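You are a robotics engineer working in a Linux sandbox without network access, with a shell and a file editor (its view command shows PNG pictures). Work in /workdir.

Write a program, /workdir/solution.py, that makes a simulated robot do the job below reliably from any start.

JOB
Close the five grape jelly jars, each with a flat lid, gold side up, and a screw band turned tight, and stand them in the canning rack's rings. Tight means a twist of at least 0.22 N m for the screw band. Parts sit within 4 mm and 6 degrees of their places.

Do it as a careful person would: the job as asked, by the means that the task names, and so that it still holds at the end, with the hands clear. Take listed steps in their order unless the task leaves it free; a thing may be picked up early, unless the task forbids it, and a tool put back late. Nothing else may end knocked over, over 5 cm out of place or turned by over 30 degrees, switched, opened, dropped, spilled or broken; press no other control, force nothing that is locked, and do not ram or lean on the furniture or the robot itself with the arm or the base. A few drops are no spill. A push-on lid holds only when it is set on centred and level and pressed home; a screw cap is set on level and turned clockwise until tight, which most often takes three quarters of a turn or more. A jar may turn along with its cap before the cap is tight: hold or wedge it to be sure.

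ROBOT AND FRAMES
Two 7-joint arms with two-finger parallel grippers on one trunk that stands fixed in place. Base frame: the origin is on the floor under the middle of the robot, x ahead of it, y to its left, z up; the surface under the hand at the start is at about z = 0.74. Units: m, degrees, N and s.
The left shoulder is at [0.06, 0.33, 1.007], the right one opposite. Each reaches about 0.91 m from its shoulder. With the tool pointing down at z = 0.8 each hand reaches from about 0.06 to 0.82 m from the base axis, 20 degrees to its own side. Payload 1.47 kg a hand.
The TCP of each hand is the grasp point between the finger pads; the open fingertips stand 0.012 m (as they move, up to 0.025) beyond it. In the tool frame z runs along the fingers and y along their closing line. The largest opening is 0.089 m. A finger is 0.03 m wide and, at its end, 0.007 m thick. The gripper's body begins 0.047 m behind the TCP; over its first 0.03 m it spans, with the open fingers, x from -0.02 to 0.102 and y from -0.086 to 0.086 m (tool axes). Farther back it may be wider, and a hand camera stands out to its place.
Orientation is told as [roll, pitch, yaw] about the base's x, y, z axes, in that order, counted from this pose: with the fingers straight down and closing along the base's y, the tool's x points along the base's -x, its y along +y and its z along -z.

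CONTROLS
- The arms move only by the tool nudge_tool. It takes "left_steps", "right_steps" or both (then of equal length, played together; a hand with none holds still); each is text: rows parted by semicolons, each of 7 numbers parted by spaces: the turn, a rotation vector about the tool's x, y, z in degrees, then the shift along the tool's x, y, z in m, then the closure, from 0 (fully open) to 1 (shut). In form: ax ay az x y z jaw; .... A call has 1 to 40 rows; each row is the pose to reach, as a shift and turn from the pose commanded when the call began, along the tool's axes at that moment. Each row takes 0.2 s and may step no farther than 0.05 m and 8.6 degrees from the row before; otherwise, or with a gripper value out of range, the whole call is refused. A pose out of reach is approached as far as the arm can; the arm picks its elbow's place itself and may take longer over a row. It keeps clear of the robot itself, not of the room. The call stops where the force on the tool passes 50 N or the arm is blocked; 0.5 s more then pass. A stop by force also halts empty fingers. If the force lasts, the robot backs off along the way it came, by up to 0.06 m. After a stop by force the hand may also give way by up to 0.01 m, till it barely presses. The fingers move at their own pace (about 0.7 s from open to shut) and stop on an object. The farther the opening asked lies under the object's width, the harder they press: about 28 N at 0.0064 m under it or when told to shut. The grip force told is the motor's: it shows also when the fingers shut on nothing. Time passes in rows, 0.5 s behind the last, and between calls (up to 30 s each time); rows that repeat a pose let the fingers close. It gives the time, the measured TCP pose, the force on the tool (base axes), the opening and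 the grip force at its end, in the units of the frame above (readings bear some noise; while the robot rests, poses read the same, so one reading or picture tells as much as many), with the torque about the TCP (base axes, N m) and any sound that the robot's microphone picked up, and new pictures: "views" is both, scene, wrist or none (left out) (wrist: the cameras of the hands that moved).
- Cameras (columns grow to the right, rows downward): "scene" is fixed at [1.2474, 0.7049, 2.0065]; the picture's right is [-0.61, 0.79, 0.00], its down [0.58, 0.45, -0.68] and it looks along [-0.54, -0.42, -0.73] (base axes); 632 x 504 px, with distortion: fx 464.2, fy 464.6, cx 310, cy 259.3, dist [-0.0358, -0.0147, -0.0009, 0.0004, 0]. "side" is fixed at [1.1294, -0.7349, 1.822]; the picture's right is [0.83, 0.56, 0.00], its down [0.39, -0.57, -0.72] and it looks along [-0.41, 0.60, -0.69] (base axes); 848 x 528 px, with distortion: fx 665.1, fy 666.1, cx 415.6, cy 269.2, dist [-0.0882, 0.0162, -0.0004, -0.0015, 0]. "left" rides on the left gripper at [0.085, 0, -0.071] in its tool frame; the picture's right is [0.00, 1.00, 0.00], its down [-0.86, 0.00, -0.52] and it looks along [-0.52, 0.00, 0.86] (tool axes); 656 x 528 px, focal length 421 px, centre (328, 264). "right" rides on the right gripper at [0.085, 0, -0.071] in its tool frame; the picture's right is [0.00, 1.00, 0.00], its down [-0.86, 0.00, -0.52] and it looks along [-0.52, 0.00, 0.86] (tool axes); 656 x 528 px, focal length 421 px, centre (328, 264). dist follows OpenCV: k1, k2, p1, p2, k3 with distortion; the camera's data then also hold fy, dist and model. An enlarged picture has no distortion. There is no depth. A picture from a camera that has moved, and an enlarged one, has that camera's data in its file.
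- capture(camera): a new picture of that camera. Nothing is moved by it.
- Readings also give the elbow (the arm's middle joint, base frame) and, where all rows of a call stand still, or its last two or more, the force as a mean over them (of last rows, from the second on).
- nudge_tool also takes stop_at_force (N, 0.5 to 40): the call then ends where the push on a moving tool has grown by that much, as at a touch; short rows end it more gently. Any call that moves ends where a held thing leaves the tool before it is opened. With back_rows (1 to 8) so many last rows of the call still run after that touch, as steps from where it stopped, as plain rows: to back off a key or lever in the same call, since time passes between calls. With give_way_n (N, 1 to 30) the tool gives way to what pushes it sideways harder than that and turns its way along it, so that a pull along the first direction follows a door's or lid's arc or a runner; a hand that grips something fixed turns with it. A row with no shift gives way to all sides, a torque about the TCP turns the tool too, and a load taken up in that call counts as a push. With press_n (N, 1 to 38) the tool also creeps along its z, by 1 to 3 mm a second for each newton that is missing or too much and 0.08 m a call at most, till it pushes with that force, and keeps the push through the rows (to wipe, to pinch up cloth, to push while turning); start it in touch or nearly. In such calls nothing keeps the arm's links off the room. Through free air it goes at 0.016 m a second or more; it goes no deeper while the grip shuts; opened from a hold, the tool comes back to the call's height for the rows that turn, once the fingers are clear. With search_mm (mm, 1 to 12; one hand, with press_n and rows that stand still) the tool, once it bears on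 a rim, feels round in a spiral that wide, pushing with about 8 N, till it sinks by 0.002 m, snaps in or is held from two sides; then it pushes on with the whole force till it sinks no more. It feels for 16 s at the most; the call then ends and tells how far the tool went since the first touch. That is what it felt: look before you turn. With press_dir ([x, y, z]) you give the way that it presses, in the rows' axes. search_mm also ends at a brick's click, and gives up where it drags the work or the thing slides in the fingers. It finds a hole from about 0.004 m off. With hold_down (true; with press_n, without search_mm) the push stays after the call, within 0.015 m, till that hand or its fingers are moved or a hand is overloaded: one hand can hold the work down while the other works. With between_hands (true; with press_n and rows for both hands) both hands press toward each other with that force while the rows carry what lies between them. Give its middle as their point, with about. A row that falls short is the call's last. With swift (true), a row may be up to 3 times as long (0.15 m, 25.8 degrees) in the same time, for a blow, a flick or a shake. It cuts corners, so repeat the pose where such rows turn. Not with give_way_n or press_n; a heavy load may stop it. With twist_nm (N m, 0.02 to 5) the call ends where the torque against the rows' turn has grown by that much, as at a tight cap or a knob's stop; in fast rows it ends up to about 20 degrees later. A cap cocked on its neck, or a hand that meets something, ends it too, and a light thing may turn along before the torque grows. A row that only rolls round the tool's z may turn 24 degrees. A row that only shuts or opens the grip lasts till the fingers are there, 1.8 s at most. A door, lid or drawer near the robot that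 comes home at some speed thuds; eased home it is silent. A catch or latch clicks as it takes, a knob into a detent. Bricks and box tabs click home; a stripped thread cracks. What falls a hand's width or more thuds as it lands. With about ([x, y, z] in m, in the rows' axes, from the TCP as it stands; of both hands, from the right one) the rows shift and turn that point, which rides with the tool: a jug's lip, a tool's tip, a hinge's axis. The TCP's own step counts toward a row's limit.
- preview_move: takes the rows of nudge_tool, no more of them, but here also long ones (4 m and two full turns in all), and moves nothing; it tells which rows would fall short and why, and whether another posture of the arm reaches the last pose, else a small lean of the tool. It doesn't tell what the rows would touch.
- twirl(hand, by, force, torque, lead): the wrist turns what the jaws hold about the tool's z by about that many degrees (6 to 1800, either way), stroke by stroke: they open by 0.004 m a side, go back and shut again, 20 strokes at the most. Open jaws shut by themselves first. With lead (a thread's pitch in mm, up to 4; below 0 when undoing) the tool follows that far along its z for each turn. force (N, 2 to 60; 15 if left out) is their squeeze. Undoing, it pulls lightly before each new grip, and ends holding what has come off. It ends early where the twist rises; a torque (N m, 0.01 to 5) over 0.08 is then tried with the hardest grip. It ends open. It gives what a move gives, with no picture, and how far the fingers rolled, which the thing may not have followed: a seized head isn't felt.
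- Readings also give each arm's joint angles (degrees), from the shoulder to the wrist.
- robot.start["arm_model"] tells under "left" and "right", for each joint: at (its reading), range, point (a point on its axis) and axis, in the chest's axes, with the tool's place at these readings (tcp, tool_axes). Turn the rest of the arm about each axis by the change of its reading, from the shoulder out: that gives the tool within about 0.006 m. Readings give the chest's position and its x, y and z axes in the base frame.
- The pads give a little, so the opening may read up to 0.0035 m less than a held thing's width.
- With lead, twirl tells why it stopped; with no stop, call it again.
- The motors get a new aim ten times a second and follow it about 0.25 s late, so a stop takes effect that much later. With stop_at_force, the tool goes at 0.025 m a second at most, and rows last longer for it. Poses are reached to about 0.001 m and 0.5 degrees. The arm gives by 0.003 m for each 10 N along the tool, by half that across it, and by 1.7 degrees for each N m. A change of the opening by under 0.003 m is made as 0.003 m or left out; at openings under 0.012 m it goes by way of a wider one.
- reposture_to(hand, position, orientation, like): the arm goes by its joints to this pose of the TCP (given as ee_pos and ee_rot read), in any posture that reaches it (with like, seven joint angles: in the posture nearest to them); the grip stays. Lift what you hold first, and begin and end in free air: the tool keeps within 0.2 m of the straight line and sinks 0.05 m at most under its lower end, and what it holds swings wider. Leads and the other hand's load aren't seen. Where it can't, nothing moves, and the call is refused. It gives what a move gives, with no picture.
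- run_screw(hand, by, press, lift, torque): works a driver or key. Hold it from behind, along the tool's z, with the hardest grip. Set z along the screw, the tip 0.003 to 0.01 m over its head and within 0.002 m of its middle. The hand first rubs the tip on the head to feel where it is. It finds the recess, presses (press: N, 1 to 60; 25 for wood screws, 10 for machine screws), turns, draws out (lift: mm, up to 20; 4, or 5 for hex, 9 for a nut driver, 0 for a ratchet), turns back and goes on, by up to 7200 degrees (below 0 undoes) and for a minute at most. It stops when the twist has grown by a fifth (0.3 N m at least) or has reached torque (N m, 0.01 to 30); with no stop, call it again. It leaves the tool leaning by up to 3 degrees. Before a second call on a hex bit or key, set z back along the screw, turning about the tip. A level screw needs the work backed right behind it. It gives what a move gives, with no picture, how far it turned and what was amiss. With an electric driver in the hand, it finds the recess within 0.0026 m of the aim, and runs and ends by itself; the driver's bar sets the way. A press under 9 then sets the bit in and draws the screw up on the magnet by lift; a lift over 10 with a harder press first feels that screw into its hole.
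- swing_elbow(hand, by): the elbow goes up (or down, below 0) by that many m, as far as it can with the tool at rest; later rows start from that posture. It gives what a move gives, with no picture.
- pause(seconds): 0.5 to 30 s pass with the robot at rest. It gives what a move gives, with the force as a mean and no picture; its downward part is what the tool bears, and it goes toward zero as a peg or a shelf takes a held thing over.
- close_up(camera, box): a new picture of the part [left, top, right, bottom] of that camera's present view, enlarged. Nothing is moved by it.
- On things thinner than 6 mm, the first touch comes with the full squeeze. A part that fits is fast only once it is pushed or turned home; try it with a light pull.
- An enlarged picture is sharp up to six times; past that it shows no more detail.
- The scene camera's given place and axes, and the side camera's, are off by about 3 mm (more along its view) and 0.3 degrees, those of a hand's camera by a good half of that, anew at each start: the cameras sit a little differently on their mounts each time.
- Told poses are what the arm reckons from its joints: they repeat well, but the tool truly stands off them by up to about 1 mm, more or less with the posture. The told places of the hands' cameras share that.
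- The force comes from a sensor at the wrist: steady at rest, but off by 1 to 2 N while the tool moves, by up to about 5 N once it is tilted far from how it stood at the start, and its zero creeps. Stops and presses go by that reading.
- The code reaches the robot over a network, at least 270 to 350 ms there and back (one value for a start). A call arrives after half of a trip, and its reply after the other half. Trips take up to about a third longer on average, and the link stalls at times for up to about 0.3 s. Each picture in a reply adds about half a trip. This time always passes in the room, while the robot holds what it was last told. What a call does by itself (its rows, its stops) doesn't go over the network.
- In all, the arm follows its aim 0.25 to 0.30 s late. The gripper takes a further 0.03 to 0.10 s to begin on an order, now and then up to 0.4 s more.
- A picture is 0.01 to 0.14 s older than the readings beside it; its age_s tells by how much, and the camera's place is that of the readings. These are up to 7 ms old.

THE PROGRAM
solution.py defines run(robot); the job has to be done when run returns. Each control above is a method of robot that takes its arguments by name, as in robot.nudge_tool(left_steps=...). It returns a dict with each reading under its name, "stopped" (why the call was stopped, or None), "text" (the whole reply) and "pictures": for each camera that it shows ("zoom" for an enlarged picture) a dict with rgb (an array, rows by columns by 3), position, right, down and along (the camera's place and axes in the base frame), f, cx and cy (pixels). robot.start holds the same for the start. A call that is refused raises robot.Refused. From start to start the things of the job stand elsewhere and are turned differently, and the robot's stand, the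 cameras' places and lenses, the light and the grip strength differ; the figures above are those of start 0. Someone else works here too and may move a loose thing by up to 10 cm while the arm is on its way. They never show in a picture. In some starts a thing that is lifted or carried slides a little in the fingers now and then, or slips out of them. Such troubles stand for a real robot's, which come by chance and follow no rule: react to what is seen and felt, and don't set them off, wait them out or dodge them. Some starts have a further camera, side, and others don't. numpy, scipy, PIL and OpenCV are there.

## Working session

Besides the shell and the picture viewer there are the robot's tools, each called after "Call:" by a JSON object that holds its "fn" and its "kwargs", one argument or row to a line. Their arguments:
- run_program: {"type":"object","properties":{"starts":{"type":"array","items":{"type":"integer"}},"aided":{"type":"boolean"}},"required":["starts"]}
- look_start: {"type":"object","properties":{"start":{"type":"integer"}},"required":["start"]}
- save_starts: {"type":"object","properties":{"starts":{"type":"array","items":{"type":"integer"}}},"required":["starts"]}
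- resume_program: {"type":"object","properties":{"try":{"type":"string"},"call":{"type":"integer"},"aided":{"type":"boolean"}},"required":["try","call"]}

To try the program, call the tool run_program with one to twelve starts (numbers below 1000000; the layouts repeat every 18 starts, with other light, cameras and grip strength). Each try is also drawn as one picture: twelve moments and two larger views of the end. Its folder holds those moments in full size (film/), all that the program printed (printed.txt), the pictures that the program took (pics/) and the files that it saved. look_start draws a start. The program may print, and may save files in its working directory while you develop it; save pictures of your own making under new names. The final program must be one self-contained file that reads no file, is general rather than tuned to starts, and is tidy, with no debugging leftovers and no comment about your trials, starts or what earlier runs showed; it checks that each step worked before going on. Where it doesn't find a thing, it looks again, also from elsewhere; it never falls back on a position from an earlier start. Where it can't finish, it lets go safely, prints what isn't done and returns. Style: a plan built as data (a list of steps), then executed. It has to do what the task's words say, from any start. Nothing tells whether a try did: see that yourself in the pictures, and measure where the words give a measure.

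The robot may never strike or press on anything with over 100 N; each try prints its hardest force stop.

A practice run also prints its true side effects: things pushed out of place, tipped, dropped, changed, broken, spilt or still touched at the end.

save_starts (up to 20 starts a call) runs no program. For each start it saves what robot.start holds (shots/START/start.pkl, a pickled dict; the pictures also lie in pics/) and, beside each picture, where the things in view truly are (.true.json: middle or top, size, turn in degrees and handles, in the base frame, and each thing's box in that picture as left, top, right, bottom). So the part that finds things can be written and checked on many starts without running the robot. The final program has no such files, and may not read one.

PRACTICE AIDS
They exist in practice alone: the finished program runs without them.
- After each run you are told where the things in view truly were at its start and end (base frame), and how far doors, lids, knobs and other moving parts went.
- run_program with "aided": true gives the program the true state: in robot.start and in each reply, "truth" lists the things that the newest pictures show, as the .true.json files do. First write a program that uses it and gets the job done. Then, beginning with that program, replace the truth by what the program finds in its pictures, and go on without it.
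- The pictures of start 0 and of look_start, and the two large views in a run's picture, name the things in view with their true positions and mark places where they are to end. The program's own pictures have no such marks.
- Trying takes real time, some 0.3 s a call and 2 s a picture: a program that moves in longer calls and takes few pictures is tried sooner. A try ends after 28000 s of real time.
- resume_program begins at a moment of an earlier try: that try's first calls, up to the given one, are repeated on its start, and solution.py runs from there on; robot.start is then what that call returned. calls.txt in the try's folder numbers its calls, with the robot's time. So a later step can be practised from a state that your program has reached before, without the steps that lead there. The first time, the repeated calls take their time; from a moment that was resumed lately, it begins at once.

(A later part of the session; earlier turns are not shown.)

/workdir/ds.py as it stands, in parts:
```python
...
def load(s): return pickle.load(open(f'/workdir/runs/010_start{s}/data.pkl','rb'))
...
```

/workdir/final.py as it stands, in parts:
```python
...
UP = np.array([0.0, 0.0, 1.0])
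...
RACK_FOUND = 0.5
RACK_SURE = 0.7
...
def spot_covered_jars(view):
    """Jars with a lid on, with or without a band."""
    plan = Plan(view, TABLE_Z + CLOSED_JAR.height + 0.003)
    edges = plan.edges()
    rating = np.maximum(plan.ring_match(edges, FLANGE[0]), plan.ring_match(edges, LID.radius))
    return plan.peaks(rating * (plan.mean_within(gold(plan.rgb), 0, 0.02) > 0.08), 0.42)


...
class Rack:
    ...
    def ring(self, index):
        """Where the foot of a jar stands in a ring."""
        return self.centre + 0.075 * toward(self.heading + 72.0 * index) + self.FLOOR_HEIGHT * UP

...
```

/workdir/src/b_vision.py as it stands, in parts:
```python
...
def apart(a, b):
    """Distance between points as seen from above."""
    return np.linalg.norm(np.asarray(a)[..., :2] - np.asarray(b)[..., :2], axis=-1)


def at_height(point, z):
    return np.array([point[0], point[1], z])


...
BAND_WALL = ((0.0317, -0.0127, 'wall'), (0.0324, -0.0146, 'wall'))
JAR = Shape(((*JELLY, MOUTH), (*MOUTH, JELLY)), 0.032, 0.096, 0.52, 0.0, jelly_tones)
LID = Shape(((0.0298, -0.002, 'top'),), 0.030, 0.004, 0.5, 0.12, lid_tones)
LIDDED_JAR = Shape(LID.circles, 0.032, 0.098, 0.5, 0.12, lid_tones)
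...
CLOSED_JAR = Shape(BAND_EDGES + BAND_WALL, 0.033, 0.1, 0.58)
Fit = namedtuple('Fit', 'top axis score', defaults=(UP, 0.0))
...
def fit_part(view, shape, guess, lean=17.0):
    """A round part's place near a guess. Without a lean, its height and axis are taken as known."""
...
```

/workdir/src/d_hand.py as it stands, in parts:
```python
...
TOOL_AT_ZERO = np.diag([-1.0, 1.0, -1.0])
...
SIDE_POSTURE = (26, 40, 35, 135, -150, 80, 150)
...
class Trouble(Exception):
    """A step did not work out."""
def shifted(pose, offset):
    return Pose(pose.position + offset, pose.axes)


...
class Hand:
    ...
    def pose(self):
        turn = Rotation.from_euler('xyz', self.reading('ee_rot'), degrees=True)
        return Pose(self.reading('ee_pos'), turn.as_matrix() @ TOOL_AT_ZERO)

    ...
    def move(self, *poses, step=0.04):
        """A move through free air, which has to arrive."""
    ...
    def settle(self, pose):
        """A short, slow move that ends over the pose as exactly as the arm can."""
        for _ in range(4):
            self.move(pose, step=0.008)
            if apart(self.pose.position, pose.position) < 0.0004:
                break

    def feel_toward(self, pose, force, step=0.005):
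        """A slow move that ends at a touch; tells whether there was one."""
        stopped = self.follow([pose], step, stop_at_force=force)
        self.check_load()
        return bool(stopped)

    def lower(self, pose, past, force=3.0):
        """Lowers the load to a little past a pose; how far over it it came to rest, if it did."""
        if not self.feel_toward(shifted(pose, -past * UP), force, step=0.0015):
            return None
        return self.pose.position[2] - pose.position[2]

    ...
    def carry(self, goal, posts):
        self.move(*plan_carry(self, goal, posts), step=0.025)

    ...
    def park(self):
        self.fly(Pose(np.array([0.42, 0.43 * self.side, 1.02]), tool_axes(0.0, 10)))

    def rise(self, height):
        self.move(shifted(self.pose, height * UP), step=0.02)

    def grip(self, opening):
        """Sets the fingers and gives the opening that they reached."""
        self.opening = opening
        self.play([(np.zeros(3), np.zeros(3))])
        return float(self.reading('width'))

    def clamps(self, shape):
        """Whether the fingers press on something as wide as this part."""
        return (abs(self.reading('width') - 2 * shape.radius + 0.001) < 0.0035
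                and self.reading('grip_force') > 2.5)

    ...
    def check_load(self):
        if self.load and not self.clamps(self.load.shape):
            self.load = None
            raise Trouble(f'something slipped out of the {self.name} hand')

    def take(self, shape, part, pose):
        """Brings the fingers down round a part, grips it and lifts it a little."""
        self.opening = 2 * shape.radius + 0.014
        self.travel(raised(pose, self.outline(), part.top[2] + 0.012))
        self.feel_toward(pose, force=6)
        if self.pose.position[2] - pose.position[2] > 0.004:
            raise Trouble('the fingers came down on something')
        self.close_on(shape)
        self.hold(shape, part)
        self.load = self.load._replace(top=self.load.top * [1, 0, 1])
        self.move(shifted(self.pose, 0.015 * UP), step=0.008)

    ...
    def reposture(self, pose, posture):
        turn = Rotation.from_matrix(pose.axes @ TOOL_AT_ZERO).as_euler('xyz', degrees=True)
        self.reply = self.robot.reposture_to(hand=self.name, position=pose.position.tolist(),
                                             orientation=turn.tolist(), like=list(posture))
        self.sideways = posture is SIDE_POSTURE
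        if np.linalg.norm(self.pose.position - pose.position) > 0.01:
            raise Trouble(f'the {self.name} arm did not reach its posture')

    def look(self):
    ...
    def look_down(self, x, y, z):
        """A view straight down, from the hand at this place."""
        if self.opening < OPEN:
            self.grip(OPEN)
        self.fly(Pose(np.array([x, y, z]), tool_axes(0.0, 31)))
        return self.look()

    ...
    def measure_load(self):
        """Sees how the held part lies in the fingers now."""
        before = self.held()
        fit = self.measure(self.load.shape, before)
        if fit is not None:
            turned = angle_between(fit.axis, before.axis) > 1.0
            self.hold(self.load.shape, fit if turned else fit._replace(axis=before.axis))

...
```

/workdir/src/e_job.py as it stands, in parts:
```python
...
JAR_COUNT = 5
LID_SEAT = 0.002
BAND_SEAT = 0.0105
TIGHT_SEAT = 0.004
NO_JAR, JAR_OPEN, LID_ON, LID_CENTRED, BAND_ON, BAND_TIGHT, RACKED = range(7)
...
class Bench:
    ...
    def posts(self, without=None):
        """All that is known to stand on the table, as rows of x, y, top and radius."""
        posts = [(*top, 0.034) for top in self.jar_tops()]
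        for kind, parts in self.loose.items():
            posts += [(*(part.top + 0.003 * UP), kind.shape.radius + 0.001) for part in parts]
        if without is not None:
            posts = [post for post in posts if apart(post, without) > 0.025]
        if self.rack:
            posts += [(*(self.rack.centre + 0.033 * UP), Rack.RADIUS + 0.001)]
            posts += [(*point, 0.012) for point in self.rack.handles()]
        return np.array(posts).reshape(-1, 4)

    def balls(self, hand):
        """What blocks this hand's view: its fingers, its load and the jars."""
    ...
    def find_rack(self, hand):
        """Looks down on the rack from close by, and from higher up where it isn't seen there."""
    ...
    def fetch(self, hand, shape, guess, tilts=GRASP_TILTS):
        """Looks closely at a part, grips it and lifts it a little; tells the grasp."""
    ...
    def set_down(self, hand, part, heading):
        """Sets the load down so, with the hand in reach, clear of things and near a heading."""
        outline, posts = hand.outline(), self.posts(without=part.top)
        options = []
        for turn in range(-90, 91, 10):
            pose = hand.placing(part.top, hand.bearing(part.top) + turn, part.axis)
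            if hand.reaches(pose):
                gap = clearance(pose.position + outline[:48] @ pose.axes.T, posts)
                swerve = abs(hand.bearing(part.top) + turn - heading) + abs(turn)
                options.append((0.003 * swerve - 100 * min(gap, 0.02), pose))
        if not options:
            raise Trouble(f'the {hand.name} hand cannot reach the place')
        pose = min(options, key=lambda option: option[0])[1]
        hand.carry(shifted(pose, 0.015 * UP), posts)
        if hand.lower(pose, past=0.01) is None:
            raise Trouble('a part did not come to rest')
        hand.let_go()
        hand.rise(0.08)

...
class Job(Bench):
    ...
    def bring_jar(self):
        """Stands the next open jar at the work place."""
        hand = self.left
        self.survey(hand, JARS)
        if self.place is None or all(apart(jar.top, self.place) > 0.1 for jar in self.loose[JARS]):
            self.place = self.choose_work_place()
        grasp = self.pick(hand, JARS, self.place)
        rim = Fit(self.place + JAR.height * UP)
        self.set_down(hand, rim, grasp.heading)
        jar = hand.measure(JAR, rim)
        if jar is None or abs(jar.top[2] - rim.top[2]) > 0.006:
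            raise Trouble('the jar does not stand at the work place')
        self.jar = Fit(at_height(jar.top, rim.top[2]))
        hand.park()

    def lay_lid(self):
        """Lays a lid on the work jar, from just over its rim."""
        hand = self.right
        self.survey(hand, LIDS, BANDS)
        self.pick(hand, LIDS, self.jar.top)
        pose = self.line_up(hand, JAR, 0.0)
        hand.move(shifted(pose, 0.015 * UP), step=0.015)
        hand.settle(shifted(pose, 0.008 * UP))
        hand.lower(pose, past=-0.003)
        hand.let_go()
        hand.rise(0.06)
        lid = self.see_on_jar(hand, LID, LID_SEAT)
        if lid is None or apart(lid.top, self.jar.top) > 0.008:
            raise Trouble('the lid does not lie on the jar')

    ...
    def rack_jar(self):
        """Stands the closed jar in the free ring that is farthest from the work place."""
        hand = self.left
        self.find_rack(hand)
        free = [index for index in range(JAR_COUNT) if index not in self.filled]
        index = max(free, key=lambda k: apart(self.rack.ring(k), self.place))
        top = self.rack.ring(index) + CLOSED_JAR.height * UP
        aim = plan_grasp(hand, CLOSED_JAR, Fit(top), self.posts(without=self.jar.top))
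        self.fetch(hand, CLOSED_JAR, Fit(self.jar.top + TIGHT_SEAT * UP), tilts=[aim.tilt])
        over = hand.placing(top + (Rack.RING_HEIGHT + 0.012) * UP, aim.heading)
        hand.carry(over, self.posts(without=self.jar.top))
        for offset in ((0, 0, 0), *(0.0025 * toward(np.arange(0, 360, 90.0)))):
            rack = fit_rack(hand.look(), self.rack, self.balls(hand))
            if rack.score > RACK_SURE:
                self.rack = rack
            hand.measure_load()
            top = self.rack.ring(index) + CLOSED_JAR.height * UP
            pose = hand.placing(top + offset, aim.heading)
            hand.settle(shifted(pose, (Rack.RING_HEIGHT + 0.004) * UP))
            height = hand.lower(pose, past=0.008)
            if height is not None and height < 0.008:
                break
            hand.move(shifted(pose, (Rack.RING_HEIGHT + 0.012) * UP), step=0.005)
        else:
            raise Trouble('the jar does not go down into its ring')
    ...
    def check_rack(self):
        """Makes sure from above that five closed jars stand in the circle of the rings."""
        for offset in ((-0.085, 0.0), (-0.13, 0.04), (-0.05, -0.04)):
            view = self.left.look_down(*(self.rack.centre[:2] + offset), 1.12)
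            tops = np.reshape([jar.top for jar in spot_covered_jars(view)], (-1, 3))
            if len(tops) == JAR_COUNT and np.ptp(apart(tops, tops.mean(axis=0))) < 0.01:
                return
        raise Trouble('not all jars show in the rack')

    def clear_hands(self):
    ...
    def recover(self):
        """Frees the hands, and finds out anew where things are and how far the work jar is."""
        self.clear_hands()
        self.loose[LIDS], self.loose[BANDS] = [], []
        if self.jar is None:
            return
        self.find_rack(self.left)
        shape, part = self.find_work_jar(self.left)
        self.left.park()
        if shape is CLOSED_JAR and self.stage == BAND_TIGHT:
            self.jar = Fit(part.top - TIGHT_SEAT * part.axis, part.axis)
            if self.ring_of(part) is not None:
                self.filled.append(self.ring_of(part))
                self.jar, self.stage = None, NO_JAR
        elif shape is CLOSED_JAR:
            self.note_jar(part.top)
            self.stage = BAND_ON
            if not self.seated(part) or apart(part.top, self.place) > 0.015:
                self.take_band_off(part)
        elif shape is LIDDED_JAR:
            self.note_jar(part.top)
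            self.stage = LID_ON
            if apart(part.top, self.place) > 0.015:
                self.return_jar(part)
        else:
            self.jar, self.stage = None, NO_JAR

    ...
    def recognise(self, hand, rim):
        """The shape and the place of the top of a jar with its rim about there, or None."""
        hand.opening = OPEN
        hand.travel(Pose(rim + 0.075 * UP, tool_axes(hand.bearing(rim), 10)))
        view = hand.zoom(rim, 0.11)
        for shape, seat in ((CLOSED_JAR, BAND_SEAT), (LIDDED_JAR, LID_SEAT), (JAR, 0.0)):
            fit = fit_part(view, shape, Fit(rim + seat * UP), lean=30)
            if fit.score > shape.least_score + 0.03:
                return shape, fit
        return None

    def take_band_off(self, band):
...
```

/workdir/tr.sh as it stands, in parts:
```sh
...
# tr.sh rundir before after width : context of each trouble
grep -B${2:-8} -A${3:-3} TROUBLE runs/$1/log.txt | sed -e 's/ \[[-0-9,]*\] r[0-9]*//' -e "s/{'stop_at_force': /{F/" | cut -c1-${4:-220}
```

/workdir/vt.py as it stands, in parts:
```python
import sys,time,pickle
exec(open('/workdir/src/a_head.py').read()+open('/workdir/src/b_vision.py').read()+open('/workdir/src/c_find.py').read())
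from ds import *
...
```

View /workdir/v/a.png

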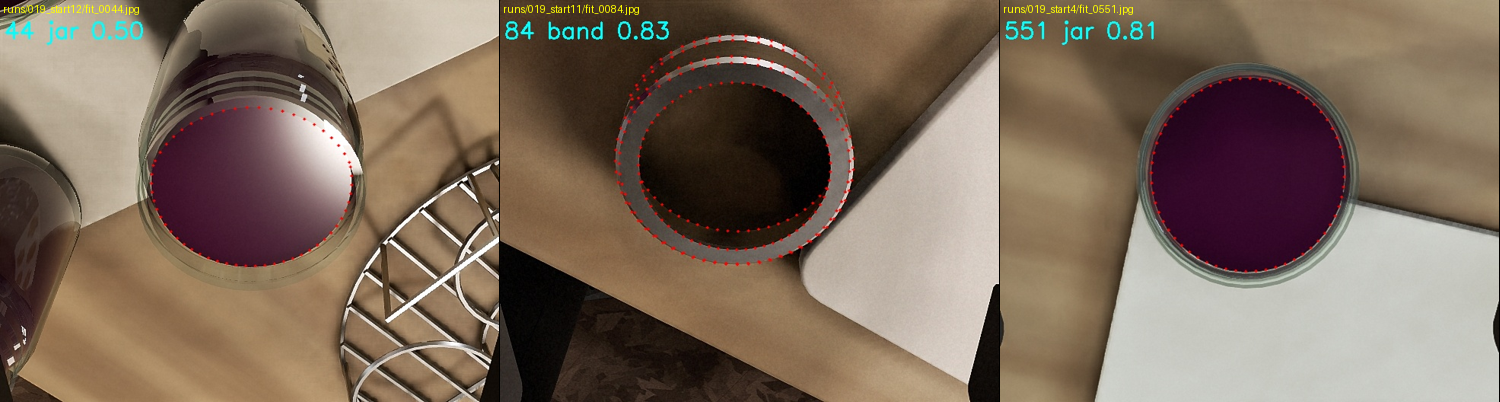

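```bash
cd /workdir && cat > stat.py <<'E'
import re,glob,sys,numpy as np
num=lambda t:np.array([float(x) for x in re.split('[ ,]+',t.strip())])
for d in sorted(glob.glob('runs/'+sys.argv[1]+'*')):
    L=open(d+'/log.txt').read().split('\n'); step=''; tw=[]; fmax=(0,0); odd=[]; lows=[]; rest=0; best=0; gf=[]
    for l in L:
        if l.startswith('=='):
            if step.startswith('tighten'): tw.append(round(best,2))
            step=l[3:].split(' call')[0]; best=0
        m=re.match(r'(\d+) (\w+) ([lr]) (\d+) (\{.*?\})? t \S+ \[(.*?)\] \[(.*?)\] \[(.*?)\] tz (\S+) w (\S+) (\S+)',l)
        if m:
            f=np.linalg.norm(num(m[8])); fmax=max(fmax,(round(f,1),int(m[1])))
            if step.startswith('tighten') and m[3]=='l':
                if float(m[11])<3: rest=float(m[9])
                best=max(best,float(m[9])-rest)
            if float(m[11])>3: gf.append(float(m[11]))
        m=re.match(r' +(fit|lvl) (\d+) (\w+) \[(.*?)\] tilt (\S+) score (\S+) moved \[(.*?)\](?: ERR \[(.*?)\] (\S+))?',l)
        if m and not step.startswith(('calib','RECOVER')):
            mv=num(m[7]); sc=float(m[6])
            if np.abs(mv).max()>5.5 and not step.startswith('bring') or (m[8] and np.abs(num(m[8])).max()>2.6): odd.append(f'{m[2]} {step[:9]} {m[3]} z{num(m[4])[2]} mv{mv} t{m[5]} s{sc} E[{m[8]}] {m[9]}')
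            if sc<0.58: lows.append(f'{m[2]}:{m[3]}{sc}')
    print(d[5:],'twist',tw,'F',fmax,'grip',min(gf),max(gf),'low',' '.join(lows))
    for o in odd: print('     ',o)
E
mv stat.py st.py; python3 st.py 019 | sed 's/np.float64//g' | cut -c1-260
```

```text
019_start1 twist [0.48, 0.64, 0.68, 0.54, 0.59] F ((4.7), 607) grip 17.3 23.7 low 
019_start10 twist [0.45, 0.47, 0.5, 0.56, 0.53] F ((4.7), 625) grip 16.1 28.6 low 
019_start11 twist [0.74, 0.45, 0.47, 0.52, 0.52] F ((4.7), 87) grip 16.3 28.5 low 
      84 set a ban band z0.7562 mv[-0.2  4.7 -9.3] t0.3 s0.83 E[-0.3  0.7 -1.3] 0
      114 set a ban band z0.756 mv[-1.3  4.7 -9.5] t0.5 s0.82 E[-0.3  0.7 -1.5] 0
019_start12 twist [0.71, 0.49, 0.66, 0.53, 0.51] F ((6.1), 118) grip 16.2 28.4 low 44:jar0.5
019_start13 twist [0.64, 0.6, 0.62, 0.49, 0.54] F ((4.8), 548) grip 4.8 22.8 low 
019_start15 twist [0.47, 0.46, 0.64, 0.48, 0.54] F ((5.0), 517) grip 16.4 28.6 low 
019_start17 twist [0.63, 0.66, 0.68, 0.52, 0.52] F ((4.9), 403) grip 17.4 23.7 low 
019_start2 twist [0.47, 0.66, 0.57, 0.68, 0.5] F ((4.6), 158) grip 16.2 28.6 low 
019_start3 twist [0.5, 0.5, 0.53, 0.46, 0.53] F ((4.8), 406) grip 5.2 21.6 low 
019_start4 twist [0, 0.45, 0.6, 0.62, 0.62, 0.47] F ((4.7), 655) grip 17.0 23.6 low 
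      166 stand jar band z0.8834 mv[ 0.7  0.5 -0.2] t0.3 s0.64 E[ 0.7  1.  -3.1] 0
      174 stand jar band z0.8416 mv[ 0.2  0.2 -2.2] t0.4 s0.77 E[ 0.2  1.1 -2.9] 0
      289 stand jar band z0.8847 mv[ 0.3 -0.3  0.4] t0.6 s0.79 E[-0.2  0.4 -2.8] 0
      415 stand jar band z0.8828 mv[ 0.2  0.  -0.2] t0.3 s0.6 E[-0.3  1.1 -2.7] 0
      420 stand jar band z0.8416 mv[ 0.6 -0.1  0.9] t0.4 s0.79 E[-0.2  1.3 -2.9] 0
      475 set a ban band z0.9125 mv[0.1 0.8 7.4] t1.1 s0.76 E[ 0.3  0.8 -0. ] 1
      677 stand jar band z0.8846 mv[ 0.4 -0.1 -0.9] t0.0 s0.78 E[ 0.2  0.6 -2.9] 0
019_start5 twist [0.49, 0.61, 0.69, 0.52, 0.52] F ((4.7), 639) grip 16.4 28.6 low 
      309 lay a lid jar z0.839 mv[-1.4 -1.8  3. ] t0.7 s0.58 E[ 0.1 -1.6  3. ] 0
019_start7 twist [0.61, 0.65, 0.5, 0.62, 0.56] F ((4.7), 626) grip 16.1 28.6 low 
      164 stand jar band z0.8416 mv[ 0.4 -0.3 -0.5] t0.3 s0.76 E[ 0.1 -0.7 -2.9] 0
      405 stand jar band z0.8848 mv[0.3 0.5 0.4] t0.3 s0.76 E[ 0.7 -0.8 -2.7] 0
      410 stand jar band z0.8417 mv[0.5 0.5 1.7] t0.1 s0.78 E[ 0.6 -0.2 -2.8] 0
      467 set a ban band z0.9123 mv[-0.9  0.6  5.8] t0.4 s0.81 E[-1.   1.  -1.2] 0
      534 stand jar band z0.8415 mv[ 0.3  0.2 -0.5] t0.3 s0.8 E[ 0.8 -0.8 -3. ] 0
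```

```bash
cd /workdir && c() { sed -e 's/ \[[-0-9,]*\] r[0-9]*//' -e "s/{'stop_at_force': /{F/" | cut -c1-190; }; grep -B9 -A8 "fit 475" runs/019_start4/log.txt | c; echo; grep -B9 -A8 "fit 467" runs/019_start7/log.txt | c; echo; grep -B3 -A16 "lvl 309" runs/019_start5/log.txt | c
```

```text
   fit 467 lid [0.5363 0.1177 0.8381] tilt 1.0 score 0.74 moved [0.  0.9 0.1] ERR [0.3 0.7 0.1] 0
== set a band on jar 4 call 467 real 2265 in calls 2143
468 nudge r 16  t 989.2 [0.6374,-0.1869,0.8263] [0.3,-0.1,-166.1] [0.2,0.0,0.2] tz 0.0 w 0.0888 0.0 
   fit 469 band [ 0.6378 -0.1872  0.765 ] tilt 0.4 score 0.8 moved [ 0.8 -1.2 -0.5] ERR [ 0.7  0.8 -0.5] 0
470 nudge r 3  t 992.7 [0.6375,-0.1868,0.7974] [0.3,-0.1,-166.1] [0.4,0.0,0.3] tz 0.0 w 0.08 0.0 
471 nudge r 7 {F6} t 995.0 [0.6378,-0.1864,0.7721] [0.0,0.3,-166.1] [0.3,0.1,0.3] tz 0.0 w 0.08 0.1 
472 nudge r 1  t 996.7 [0.6381,-0.1866,0.7724] [-0.4,0.0,-166.1] [0.2,0.0,0.3] tz 0.0 w 0.0649 22.8 
473 nudge r 3  t 998.2 [0.6377,-0.187,0.787] [-0.4,0.0,-166.1] [0.4,0.0,0.1] tz -0.01 w 0.0649 23.0 
474 nudge r 21  t 1003.2 [0.5343,0.0697,0.9125] [-0.2,-0.2,-91.8] [0.3,0.0,0.0] tz 0.0 w 0.0644 22.5 
   fit 475 band [0.5344 0.07   0.9125] tilt 1.1 score 0.76 moved [0.1 0.8 7.4] ERR [ 0.3  0.8 -0. ] 1
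   lvl 476 lid [0.5362 0.1177 0.8384] tilt 0.7 score 0.78 moved [-0.1 -0.   0.4] ERR [0.2 0.7 0.4] 0
477 nudge r 6  t 1008.0 [0.5364,0.1174,0.8708] [-0.4,0.4,-91.8] [0.4,-0.1,0.3] tz -0.01 w 0.0644 22.3 
478 nudge r 3  t 1009.5 [0.5358,0.1179,0.859] [-0.4,-0.4,-91.7] [0.4,0.2,0.2] tz 0.0 w 0.0644 22.1 
479 nudge r 2  t 1010.7 [0.5365,0.1171,0.8603] [-0.5,0.3,-91.8] [0.3,0.0,0.0] tz 0.0 w 0.0644 22.5 
480 nudge r 2  t 1012.0 [0.5363,0.1175,0.8591] [-0.4,-0.4,-91.8] [0.3,0.0,0.1] tz -0.01 w 0.0644 22.7 
481 nudge r 11 {F5} t 1015.0 [0.5361,0.1173,0.8455] [-0.2,0.1,-91.7] [-0.4,-0.8,2.5] tz 0.01 w 0.0644 22.1 
482 nudge r 1  t 1016.2 [0.5361,0.1175,0.8446] [-0.2,0.1,-91.7] [0.4,0.0,0.3] tz -0.01 w 0.0789 0.1 
483 nudge r 5  t 1018.1 [0.5358,0.1173,0.9043] [-0.2,0.1,-91.7] [0.4,0.0,0.2] tz -0.02 w 0.0789 0.0 

   fit 459 lid [0.4828 0.1222 0.8374] tilt 1.0 score 0.74 moved [-0.3  0.3 -0.6] ERR [-1.2  0.2 -0.6] 0
== set a band on jar 4 call 459 real 2303 in calls 2192
460 nudge r 16  t 974.8 [0.5858,-0.2387,0.825] [-0.1,0.1,-170.4] [-0.5,-0.3,0.1] tz -0.01 w 0.0888 0.1 
   fit 461 band [ 0.5874 -0.2392  0.7642] tilt 0.1 score 0.79 moved [-0.6 -1.2 -1.3] ERR [-0.6  0.8 -1.3] 0
462 nudge r 3  t 978.2 [0.5882,-0.2385,0.7963] [-0.1,0.1,-170.3] [-0.6,-0.3,-0.4] tz 0.0 w 0.08 0.2 
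463 nudge r 6 {F6} t 980.3 [0.5871,-0.2399,0.7712] [0.2,-0.2,-170.4] [-0.5,-0.3,0.0] tz 0.0 w 0.08 0.0 
464 nudge r 1  t 982.0 [0.587,-0.2398,0.7713] [0.2,-0.2,-170.4] [-0.5,-0.2,0.0] tz 0.0 w 0.0645 28.4 
465 nudge r 3  t 983.5 [0.5866,-0.24,0.786] [0.2,-0.2,-170.3] [-0.3,-0.3,-0.3] tz -0.01 w 0.0645 27.9 
466 nudge r 24  t 989.1 [0.4839,0.0748,0.9136] [0.2,-0.2,-87.8] [-0.2,-0.3,-0.3] tz 0.0 w 0.0645 27.1 
   fit 467 band [0.483  0.0759 0.9123] tilt 0.4 score 0.81 moved [-0.9  0.6  5.8] ERR [-1.   1.  -1.2] 0
   lvl 468 lid [0.4828 0.122  0.8374] tilt 0.5 score 0.76 moved [ 0.  -0.2 -0.6] ERR [-1.2  0.  -0.6] 0
469 nudge r 6  t 994.0 [0.4837,0.1206,0.8721] [0.4,0.1,-88.3] [0.0,-0.2,-0.3] tz 0.0 w 0.0645 27.1 
470 nudge r 3  t 995.4 [0.4834,0.1208,0.8602] [0.0,-0.3,-87.8] [0.2,-0.5,-0.4] tz 0.0 w 0.0645 27.0 
471 nudge r 11 {F5} t 998.5 [0.4837,0.1211,0.8458] [0.0,-0.4,-88.3] [0.2,0.0,-1.0] tz 0.0 w 0.0645 27.3 
472 nudge r 1  t 999.7 [0.484,0.121,0.8462] [0.0,-0.4,-88.3] [-0.2,-0.5,-0.1] tz 0.0 w 0.0788 0.0 
473 nudge r 4  t 1001.5 [0.4836,0.1211,0.9062] [0.0,-0.3,-88.3] [0.1,-0.3,-0.3] tz 0.0 w 0.0788 0.0 
   fit 474 band [0.4826 0.1228 0.8448] tilt 0.3 score 0.81 moved [-0.1  0.7 -1.7] ERR [-0.3  0.8 -0.7] 0
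== tighten the band of jar 4 call 474 real 2370 in calls 2254

306 nudge r 3  t 689.2 [0.7502,-0.0505,0.7915] [-0.4,20.0,-138.2] [0.6,-0.3,-0.4] tz 0.04 w 0.0592 18.6 
307 nudge r 22  t 695.4 [0.4867,0.0471,0.8894] [-0.3,19.7,-88.4] [0.5,-0.1,-0.5] tz 0.04 w 0.0592 18.3 
   fit 308 lid [0.4861 0.0473 0.8725] tilt 1.6 score 0.73 moved [-0.5  0.4 -0.1] ERR [-0.8 -0.8  0.5] 1
   lvl 309 jar [0.4835 0.1152 0.839 ] tilt 0.7 score 0.58 moved [-1.4 -1.8  3. ] ERR [ 0.1 -1.6  3. ] 0
310 nudge r 6  t 699.4 [0.4852,0.1154,0.8728] [-1.2,21.3,-89.1] [0.4,-0.1,-0.7] tz 0.03 w 0.0592 18.9 
311 nudge r 2  t 700.7 [0.4841,0.1142,0.864] [-1.2,20.8,-88.6] [0.4,0.0,-0.5] tz 0.04 w 0.0592 18.5 
312 nudge r 2  t 702.2 [0.4841,0.1141,0.8652] [-1.2,20.8,-88.6] [0.4,0.0,-0.5] tz 0.04 w 0.0592 18.5 
313 nudge r 2  t 703.5 [0.4843,0.1149,0.8648] [-1.2,21.3,-89.1] [0.5,0.0,-0.4] tz 0.05 w 0.0592 18.3 
314 nudge r 5 {F3.0} t 705.5 [0.4847,0.115,0.8607] [-1.2,20.8,-88.6] [0.4,-0.1,-0.5] tz 0.03 w 0.0592 18.1 
315 nudge r 1  t 706.8 [0.4846,0.115,0.8595] [-1.2,20.8,-88.6] [0.6,-0.1,-0.4] tz 0.05 w 0.0732 0.1 
316 nudge r 4  t 708.5 [0.4842,0.1152,0.9206] [-1.1,20.8,-88.6] [0.5,-0.2,-0.6] tz 0.04 w 0.0732 0.1 
   fit 317 lid [0.4838 0.1152 0.838 ] tilt 1.0 score 0.79 moved [ 0.3  0.  -0. ] ERR [-0.1 -1.8 -0. ] 0
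== centre the lid of jar 3 call 317 real 1604 in calls 1502
318 nudge r 18  t 714.2 [0.4839,0.1144,0.869] [-0.1,-0.4,-178.5] [0.7,0.7,-0.3] tz 0.01 w 0.082 0.0 
319 nudge r 5 {F6} t 716.2 [0.483,0.1157,0.8501] [-0.1,0.1,-178.5] [0.8,0.2,-0.3] tz 0.02 w 0.082 0.1 
320 nudge r 1  t 718.2 [0.483,0.1163,0.8507] [-0.1,0.1,-178.4] [1.1,0.9,-0.5] tz 0.02 w 0.0588 16.5 
321 nudge r 1  t 719.6 [0.4832,0.116,0.8507] [-0.1,0.1,-178.4] [0.8,0.4,-0.4] tz 0.02 w 0.0724 0.0 
322 nudge r 16  t 723.7 [0.4833,0.1149,0.8698] [-0.1,-0.1,-89.0] [0.8,0.5,-0.3] tz 0.01 w 0.0816 0.0 
323 nudge r 5 {F6} t 725.6 [0.4836,0.1149,0.8501] [0.0,0.0,-88.5] [0.9,0.4,-0.3] tz 0.01 w 0.0816 0.1 
324 nudge r 1  t 727.7 [0.4844,0.115,0.8505] [-0.2,0.0,-88.5] [1.6,0.5,2.4] tz 0.02 w 0.0588 16.9 
```

```bash
cd /workdir && for d in runs/019_*; do echo -n "${d#runs/019_}: "; awk '/^== stand/{printf "| "} /^== /{st=$2} /^   rack/ && st=="stand"{for(i=1;i<=NF;i++) if($i=="score") printf "%s ",$(i+1)}' $d/log.txt; echo; done; sed -n '/== stand jar 5/,$p' runs/019_start3/log.txt | grep -v ^END | sed -e 's/ \[[-0-9,]*\] r[0-9]*//' -e "s/{'stop_at_force': /{F/" | cut -c1-170
```

```text
start1: | 0.81 0.85 | 0.81 0.86 | 0.81 0.87 | 0.83 0.9 | 0.82 0.87 
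start10: | 0.78 0.88 | 0.78 0.9 | 0.79 0.91 | 0.8 0.86 | 0.77 0.87 
start11: | 0.78 0.89 | 0.8 0.86 | 0.81 0.84 | 0.8 0.9 | 0.78 0.85 
start12: | 0.83 0.91 | 0.85 0.91 | 0.87 0.88 | 0.86 0.92 | 0.85 0.87 
start13: | 0.77 0.9 | 0.78 0.87 | 0.81 0.86 | 0.81 0.92 | 0.8 0.9 
start15: | 0.81 0.9 | 0.83 0.89 | 0.83 0.86 | 0.81 0.92 | 0.81 0.87 
start17: | 0.8 0.9 | 0.82 0.87 | 0.84 0.82 | 0.82 0.91 | 0.81 0.88 
start2: | 0.84 0.87 | 0.85 0.92 | 0.85 0.91 | 0.83 0.91 | 0.85 0.9 
start3: | 0.83 0.89 | 0.84 0.88 | 0.85 0.91 | 0.86 0.91 | 0.84 0.9 
start4: | 0.82 0.92 | 0.84 0.87 | 0.84 0.87 | 0.84 0.92 | 0.84 0.85 
start5: | 0.76 0.91 | 0.77 0.83 | 0.78 0.85 | 0.76 0.9 | 0.76 0.85 
start7: | 0.8 0.89 | 0.8 0.89 | 0.8 0.87 | 0.8 0.9 | 0.79 0.86 
== stand jar 5 in the rack call 653 real 3249 in calls 3116
654 nudge l 1  t 1426.3 [0.4209,0.4303,1.0198] [0.0,9.9,-180.0] [0.6,0.2,-0.5] tz 0.04 w 0.0888 0.1 
655 repos l 1  t 1428.2 [0.6005,0.1993,0.9901] [-0.3,30.5,180.0] [1.4,-0.3,0.0] tz 0.05 w 0.0888 0.0 
   rack 656 [0.659  0.2012 0.7395] 94.0 score 0.84 moved [-0.7  0.6  0.6] ERR [-2.   0.2 -0.5] -0.0
657 nudge l 12  t 1432.2 [0.4838,0.1201,0.8991] [-0.1,0.6,153.3] [0.8,0.1,-0.4] tz 0.04 w 0.0888 0.1 
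   fit 658 band [0.4831 0.1192 0.8398] tilt 0.3 score 0.83 moved [-0.7  0.1 -0.2] ERR [-0.9  0.2  0.3] 0
659 nudge l 3  t 1435.7 [0.4825,0.1194,0.8714] [0.0,0.0,153.5] [0.9,-0.1,-0.2] tz 0.04 w 0.0801 0.1 
660 nudge l 9 {F6} t 1438.4 [0.483,0.1191,0.8324] [0.0,0.1,153.5] [0.9,0.0,-0.3] tz 0.05 w 0.0801 0.1 
661 nudge l 1  t 1440.2 [0.484,0.1195,0.8328] [0.0,0.1,153.5] [1.5,0.2,-0.7] tz 0.07 w 0.0648 21.0 
662 nudge l 3  t 1441.7 [0.484,0.119,0.8477] [0.1,0.0,153.5] [1.0,0.2,-4.4] tz 0.04 w 0.0648 21.0 
663 nudge l 11  t 1444.8 [0.6198,0.1379,0.8793] [-0.2,0.1,151.3] [1.0,0.3,-4.2] tz 0.04 w 0.0648 20.4 
   rack 664 [0.6603 0.2018 0.7404] 93.4 score 0.9 moved [1.3 0.6 0.9] ERR [-0.7  0.8  0.4] -0.6
   fit 665 band [0.6199 0.1378 0.8858] tilt 0.3 score 0.77 moved [ 0.6 -0.4 -0.5] ERR [-0.2 -0.2  0.3] 0
666 nudge l 2  t 1448.7 [0.6191,0.1383,0.8724] [0.3,0.0,150.8] [1.1,0.0,-4.6] tz 0.04 w 0.0648 20.3 
667 nudge l 2  t 1450.0 [0.6204,0.1395,0.8728] [-0.3,0.1,150.8] [0.9,0.3,-4.4] tz 0.04 w 0.0648 20.8 
668 nudge l 2  t 1451.3 [0.6199,0.1389,0.8737] [0.3,0.0,151.3] [1.1,-0.2,-4.4] tz 0.04 w 0.0648 20.4 
669 nudge l 31 {F3.0} t 1457.7 [0.6203,0.1379,0.8379] [-0.2,0.1,150.8] [1.3,-0.1,-2.8] tz 0.04 w 0.0648 20.5 {'stopped': 'stopped in row 27 (left hand): the force on the 
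670 nudge l 1  t 1458.9 [0.6204,0.1378,0.8381] [-0.2,0.1,150.8] [1.0,0.2,-0.4] tz 0.03 w 0.0789 0.0 
671 nudge l 4  t 1460.6 [0.62,0.1386,0.8987] [-0.2,0.1,150.8] [0.9,0.2,-0.9] tz 0.03 w 0.0789 0.1 
   fit 672 band [0.6197 0.1379 0.8447] tilt 0.4 score 0.81 moved [-0.3 -0.7  0.3] ERR [-1.4 -0.1  0.2] 0
== check the rack call 672 real 3318 in calls 3180
673 nudge l 1  t 1463.8 [0.6199,0.1386,0.8983] [-0.2,0.1,150.8] [0.8,0.1,-0.9] tz 0.03 w 0.0888 0.0 
674 nudge l 5  t 1465.8 [0.6197,0.1385,0.9701] [-0.2,0.1,150.8] [1.0,0.2,-0.6] tz 0.03 w 0.0888 0.1 
675 repos l 1  t 1468.4 [0.5757,0.2009,1.1202] [0.2,30.9,179.9] [0.8,-0.3,-0.4] tz 0.05 w 0.0888 0.2 
== take the hands clear call 676 real 3325 in calls 3187
677 nudge l 1  t 1470.9 [0.575,0.2019,1.1202] [0.2,30.9,179.9] [0.9,-0.1,-0.5] tz 0.04 w 0.0888 0.3 
678 repos l 1  t 1473.5 [0.4207,0.4297,1.0204] [-0.1,9.9,179.8] [1.0,-0.2,-0.1] tz 0.03 w 0.0888 0.1 
679 nudge r 1  t 1474.6 [0.4301,-0.2994,1.0201] [0.1,-0.1,-169.8] [-0.1,-0.4,-0.3] tz 0.0 w 0.0888 0.0 
680 repos r 1  t 1475.9 [0.42,-0.4303,1.0204] [-0.4,9.9,179.9] [-0.6,-0.4,-0.1] tz 0.01 w 0.0888 0.1 
```

View /workdir/runs/019_start3/film.png

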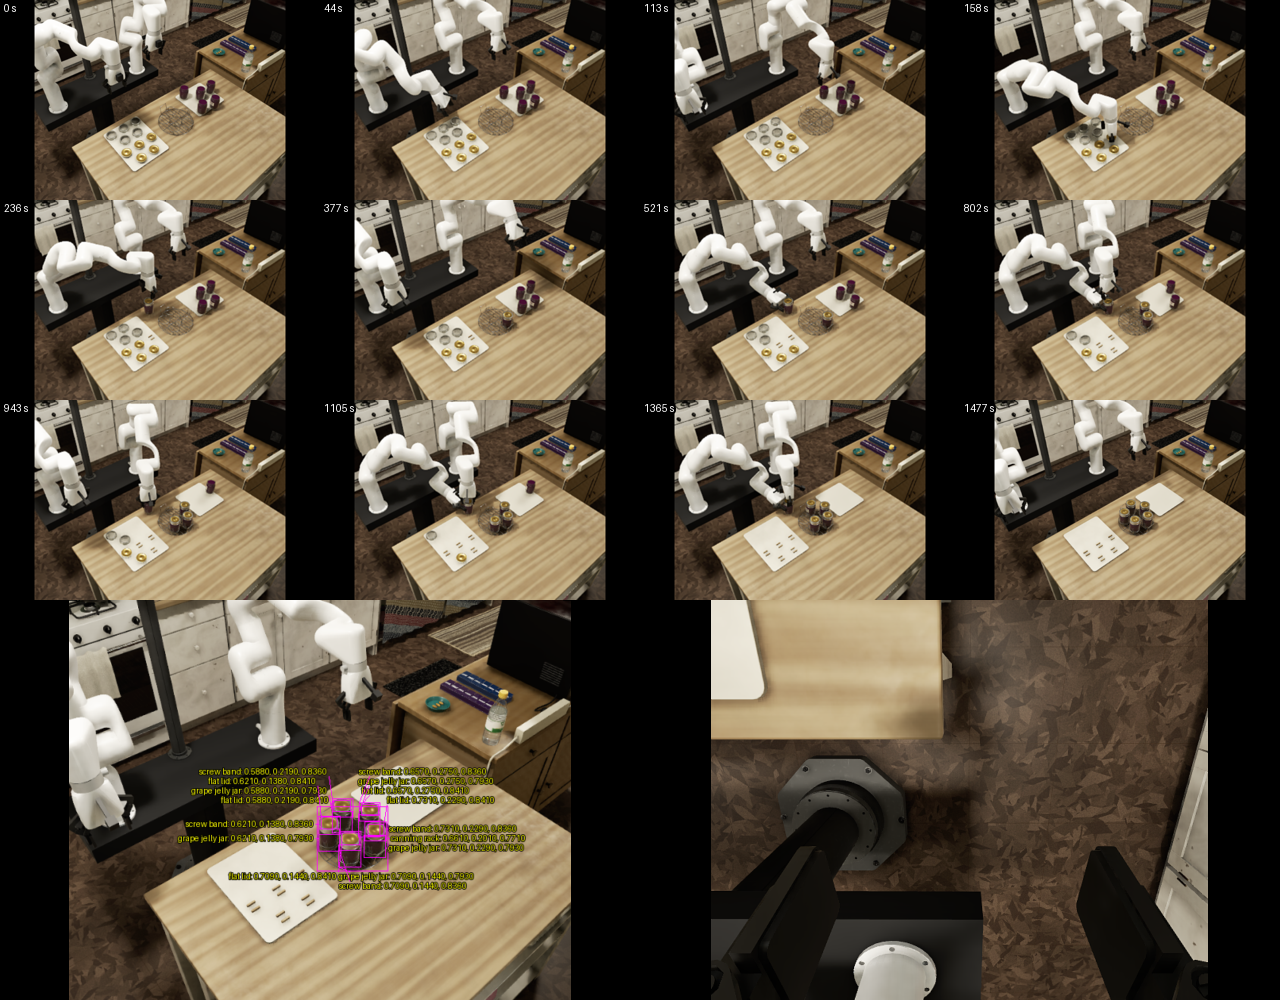

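```bash
cd /workdir && grep -n "^== \|   rack" runs/018_start6/log.txt | cut -c1-150 | sed -n 3,32p
```

```text
8:== find the jars and the rack call 5 real 11 in calls 11
13:== calibrate the right camera call 10 real 24 in calls 20
29:== calibrate the left camera call 24 real 64 in calls 52
45:== bring jar 1 to the work place call 38 real 107 in calls 87
62:== lay a lid on jar 1 call 55 real 147 in calls 125
80:== centre the lid of jar 1 call 72 real 198 in calls 175
91:== set a band on jar 1 call 82 real 228 in calls 205
110:== tighten the band of jar 1 call 100 real 311 in calls 282
152:== stand jar 1 in the rack call 141 real 607 in calls 573
155:   rack 144 [0.6288 0.1955 0.7378] -2.7 score 0.12 moved [1.6 7.  1.8] ERR [-41.2  37.5  -2.2] -1.7
163:   rack 152 [0.6698 0.1595 0.7417] -2.0 score 0.94 moved [1.3 1.8 3. ] ERR [-0.2  1.5  1.7] -1.0
170:== bring jar 2 to the work place call 158 real 705 in calls 664
189:== lay a lid on jar 2 call 177 real 769 in calls 727
210:== centre the lid of jar 2 call 197 real 832 in calls 789
221:== set a band on jar 2 call 207 real 859 in calls 815
240:== tighten the band of jar 2 call 225 real 912 in calls 864
281:== stand jar 2 in the rack call 265 real 1109 in calls 1057
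284:   rack 268 [0.6691 0.1578 0.7388] -1.3 score 0.85 moved [-0.7 -1.7 -2.9] ERR [-0.9 -0.2 -1.2] -0.3
292:   rack 276 [0.6687 0.1585 0.7375] -0.9 score 0.87 moved [-0.4  0.8 -1.3] ERR [-1.3  0.5 -2.5] 0.1
302:== bring jar 3 to the work place call 285 real 1197 in calls 1141
321:== lay a lid on jar 3 call 304 real 1269 in calls 1211
339:== centre the lid of jar 3 call 321 real 1338 in calls 1278
350:== set a band on jar 3 call 331 real 1374 in calls 1314
368:== tighten the band of jar 3 call 348 real 1465 in calls 1398
411:== stand jar 3 in the rack call 390 real 1779 in calls 1708
414:   rack 393 [0.669  0.1579 0.7384] -1.3 score 0.86 moved [ 0.3 -0.6  0.9] ERR [-1.  -0.1 -1.6] -0.3
422:   rack 401 [0.6695 0.1573 0.74  ] -1.1 score 0.86 moved [ 0.5 -0.7  1.6] ERR [-0.5 -0.7  0. ] -0.1
432:== bring jar 4 to the work place call 410 real 1882 in calls 1806
451:== lay a lid on jar 4 call 429 real 1962 in calls 1885
472:== centre the lid of jar 4 call 449 real 2024 in calls 1945
```

```bash
cd /workdir && cat > ed.py <<'E'
def sub(f,a,b):
    f='/workdir/src/'+f; s=open(f).read(); assert s.count(a)==1,(f,a,s.count(a))
    open(f,'w').write(s.replace(a,b))
E
python3 - <<'E'
from ed import sub
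sub('b_vision.py',"0.032, 0.096, 0.52, 0.0, jelly_tones","0.032, 0.096, 0.45, 0.0, jelly_tones")
sub('d_hand.py','''        if self.load and not self.clamps(self.load.shape):
            self.load = None
            raise Trouble(f'something slipped out of the {self.name} hand')
''','''        """Notices a grip that has given way, and keeps hold of a load that is still there."""
        if self.load and not self.clamps(self.load.shape):
            self.grip(self.opening)
            if not self.clamps(self.load.shape):
                self.load = None
            raise Trouble(f'something slipped in the {self.name} hand')
''')
sub('d_hand.py','''        self.feel_toward(pose, force=6)
        if self.pose.position[2] - pose.position[2] > 0.004:
            raise Trouble('the fingers came down on something')
''','''        if self.feel_toward(pose, force=6):
            if self.pose.position[2] - pose.position[2] > 0.004:
                raise Trouble('the fingers came down on something')
            self.rise(0.002)
''')
sub('d_hand.py','''        turn = Rotation.from_matrix(pose.axes @ TOOL_AT_ZERO).as_euler('xyz', degrees=True)
        self.reply = self.robot.reposture_to(hand=self.name, position=pose.position.tolist(),
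                                             orientation=turn.tolist(), like=list(posture))
        self.sideways = posture is SIDE_POSTURE
        if np.linalg.norm(self.pose.position - pose.position) > 0.01:
            raise Trouble(f'the {self.name} arm did not reach its posture')
''','''        """Goes by the joints to a pose in free air, or to one near it, in about this posture."""
        turn = Rotation.from_matrix(pose.axes @ TOOL_AT_ZERO).as_euler('xyz', degrees=True)
        for offset in ([0, 0, 0], [0.01, 0, 0.01], [0, 0.02 * self.side, 0.02], [0.03, 0, 0.03]):
            position = pose.position + offset
            try:
                self.reply = self.robot.reposture_to(hand=self.name, position=position.tolist(),
                                                     orientation=turn.tolist(), like=list(posture))
            except self.robot.Refused:
                continue
            self.sideways = posture is SIDE_POSTURE
            if np.linalg.norm(self.pose.position - position) < 0.01:
                return
            break
        raise Trouble(f'the {self.name} arm did not reach its posture')
''')
sub('e_job.py','''        hand.carry(shifted(pose, 0.015 * UP), posts)
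        if hand.lower(pose, past=0.01) is None:
            raise Trouble('a part did not come to rest')
''','''        hand.carry(shifted(pose, 0.03 * UP), posts)
        if hand.feel_toward(shifted(pose, 0.012 * UP), force=5):
            raise Trouble('something is in the way of setting a part down')
        if hand.lower(pose, past=0.012) is None:
            raise Trouble('a part did not come to rest')
''')
sub('e_job.py','''        self.jar = Fit(at_height(jar.top, rim.top[2]))
        hand.park()
''','''        self.jar = Fit(at_height(jar.top, rim.top[2]))
        self.find_rack(hand)
        hand.park()
''')
sub('e_job.py','''        hand.move(shifted(pose, 0.015 * UP), step=0.015)
        hand.settle(shifted(pose, 0.008 * UP))
''','''        hand.move(shifted(pose, 0.018 * UP), step=0.015)
        hand.settle(shifted(pose, 0.011 * UP))
''')
sub('e_job.py','''        self.fetch(hand, CLOSED_JAR, Fit(self.jar.top + TIGHT_SEAT * UP), tilts=[aim.tilt])
''','''        jar = self.jar._replace(top=self.jar.top + TIGHT_SEAT * self.jar.axis)
        self.fetch(hand, CLOSED_JAR, jar, tilts=[aim.tilt])
''')
sub('e_job.py','''            if rack.score > RACK_SURE:
                self.rack = rack
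            hand.measure_load()
''','''            if rack.score < RACK_FOUND:
                raise Trouble('the rack is not where it was seen')
            self.rack = rack
            hand.measure_load()
''')
sub('e_job.py','''        """Makes sure from above that five closed jars stand in the circle of the rings."""
        for offset in ((-0.085, 0.0), (-0.13, 0.04), (-0.05, -0.04)):
            view = self.left.look_down(*(self.rack.centre[:2] + offset), 1.12)
            tops = np.reshape([jar.top for jar in spot_covered_jars(view)], (-1, 3))
            if len(tops) == JAR_COUNT and np.ptp(apart(tops, tops.mean(axis=0))) < 0.01:
                return
        raise Trouble('not all jars show in the rack')
''','''        """Makes sure from above that a closed jar stands in each ring; a stray one is due again."""
        rings = np.array([self.rack.ring(index) for index in range(JAR_COUNT)])
        empty, strays = set(self.filled), []
        for offset in ((-0.085, 0.0), (-0.14, 0.06), (-0.05, -0.06)):
            for jar in spot_covered_jars(self.left.look_down(*(self.rack.centre[:2] + offset), 1.12)):
                empty -= set(np.flatnonzero(apart(rings, jar.top) < 0.01))
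                strays += [jar] if apart(rings, jar.top).min() > 0.02 else []
            if not empty:
                return
        if strays:
            self.filled.remove(empty.pop())
            self.jar, self.stage = Fit(strays[0].top - TIGHT_SEAT * UP), BAND_TIGHT
        raise Trouble('not all jars show in the rack')
''')
sub('e_job.py','''        if self.jar is None:
            return
        self.find_rack(self.left)
        shape''','''        if self.rack:
            self.find_rack(self.left)
            self.left.park()
        if self.jar is None:
            return
        shape''')
sub('e_job.py','''        for shape, seat in ((CLOSED_JAR, BAND_SEAT), (LIDDED_JAR, LID_SEAT), (JAR, 0.0)):
            fit = fit_part(view, shape, Fit(rim + seat * UP), lean=30)
            if fit.score > shape.least_score + 0.03:
                return shape, fit
        return None
''','''        band = fit_part(view, CLOSED_JAR, Fit(rim + BAND_SEAT * UP), lean=30)
        if band.score > CLOSED_JAR.least_score:
            return CLOSED_JAR, band
        fits = [(shape, fit_part(view, shape, Fit(rim), lean=30)) for shape in (LIDDED_JAR, JAR)]
        shape, fit = max(fits, key=lambda pair: pair[1].score - pair[0].least_score)
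        return (shape, fit) if fit.score > shape.least_score + 0.05 else None
''')
E
python3 - <<'E'
import pickle
for s in range(18):
    st=pickle.load(open(f'/workdir/shots/{s}/start.pkl','rb')); print(s,st['left_ee_pos'],st['right_ee_pos'],end=' | ')
E
head -2 runs/019_start3/log.txt | cut -c1-200
```

```text
0 [0.4866, 0.3237, 1.0499] [0.4368, -0.1515, 1.056] | 1 [0.4639, 0.257, 1.0054] [0.4251, -0.1835, 1.0277] | 2 [0.4433, 0.1331, 1.0083] [0.4138, -0.2062, 1.0194] | 3 [0.3935, 0.243, 1.0892] [0.457, -0.0733, 1.041] | 4 [0.4794, 0.2359, 1.0039] [0.4453, -0.1266, 1.0371] | 5 [0.4288, 0.3184, 1.0484] [0.4416, -0.1387, 1.0] | 6 [0.4596, 0.2387, 0.9956] [0.443, -0.1342, 1.0114] | 7 [0.4352, 0.1578, 1.0229] [0.5152, -0.2027, 0.9851] | 8 [0.4233, 0.1869, 1.0627] [0.4143, -0.208, 1.0467] | 9 [0.4927, 0.4473, 1.0014] [0.4102, -0.5254, 1.0524] | 10 [0.4144, 0.2068, 1.021] [0.4437, -0.1314, 0.9926] | 11 [0.4381, 0.2669, 1.0751] [0.3716, -0.1235, 1.0811] | 12 [0.5192, 0.255, 0.9797] [0.3886, -0.559, 1.0594] | 13 [0.3736, 0.2734, 1.0891] [0.4612, -0.0378, 1.0237] | 14 [0.4674, 0.2491, 1.0403] [0.4446, -0.1285, 1.0283] | 15 [0.4415, 0.3004, 0.9855] [0.4398, -0.1438, 1.0009] | 16 [0.3678, 0.2809, 1.0783] [0.4989, -0.0818, 1.0805] | 17 [0.4445, 0.2959, 1.0512] [0.4299, -0.1689, 1.0171] | == get ready call 0 real 0 in calls 0
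1 repos l 1  t 3.7 [0.45,0.4001,1.0801] [0.0,10.1,-179.9] [-0.3,0.1,-0.3] tz 0.0 w 0.0888 0.0 [-2,-24,-7,125,-2,70,-9] r7 
```

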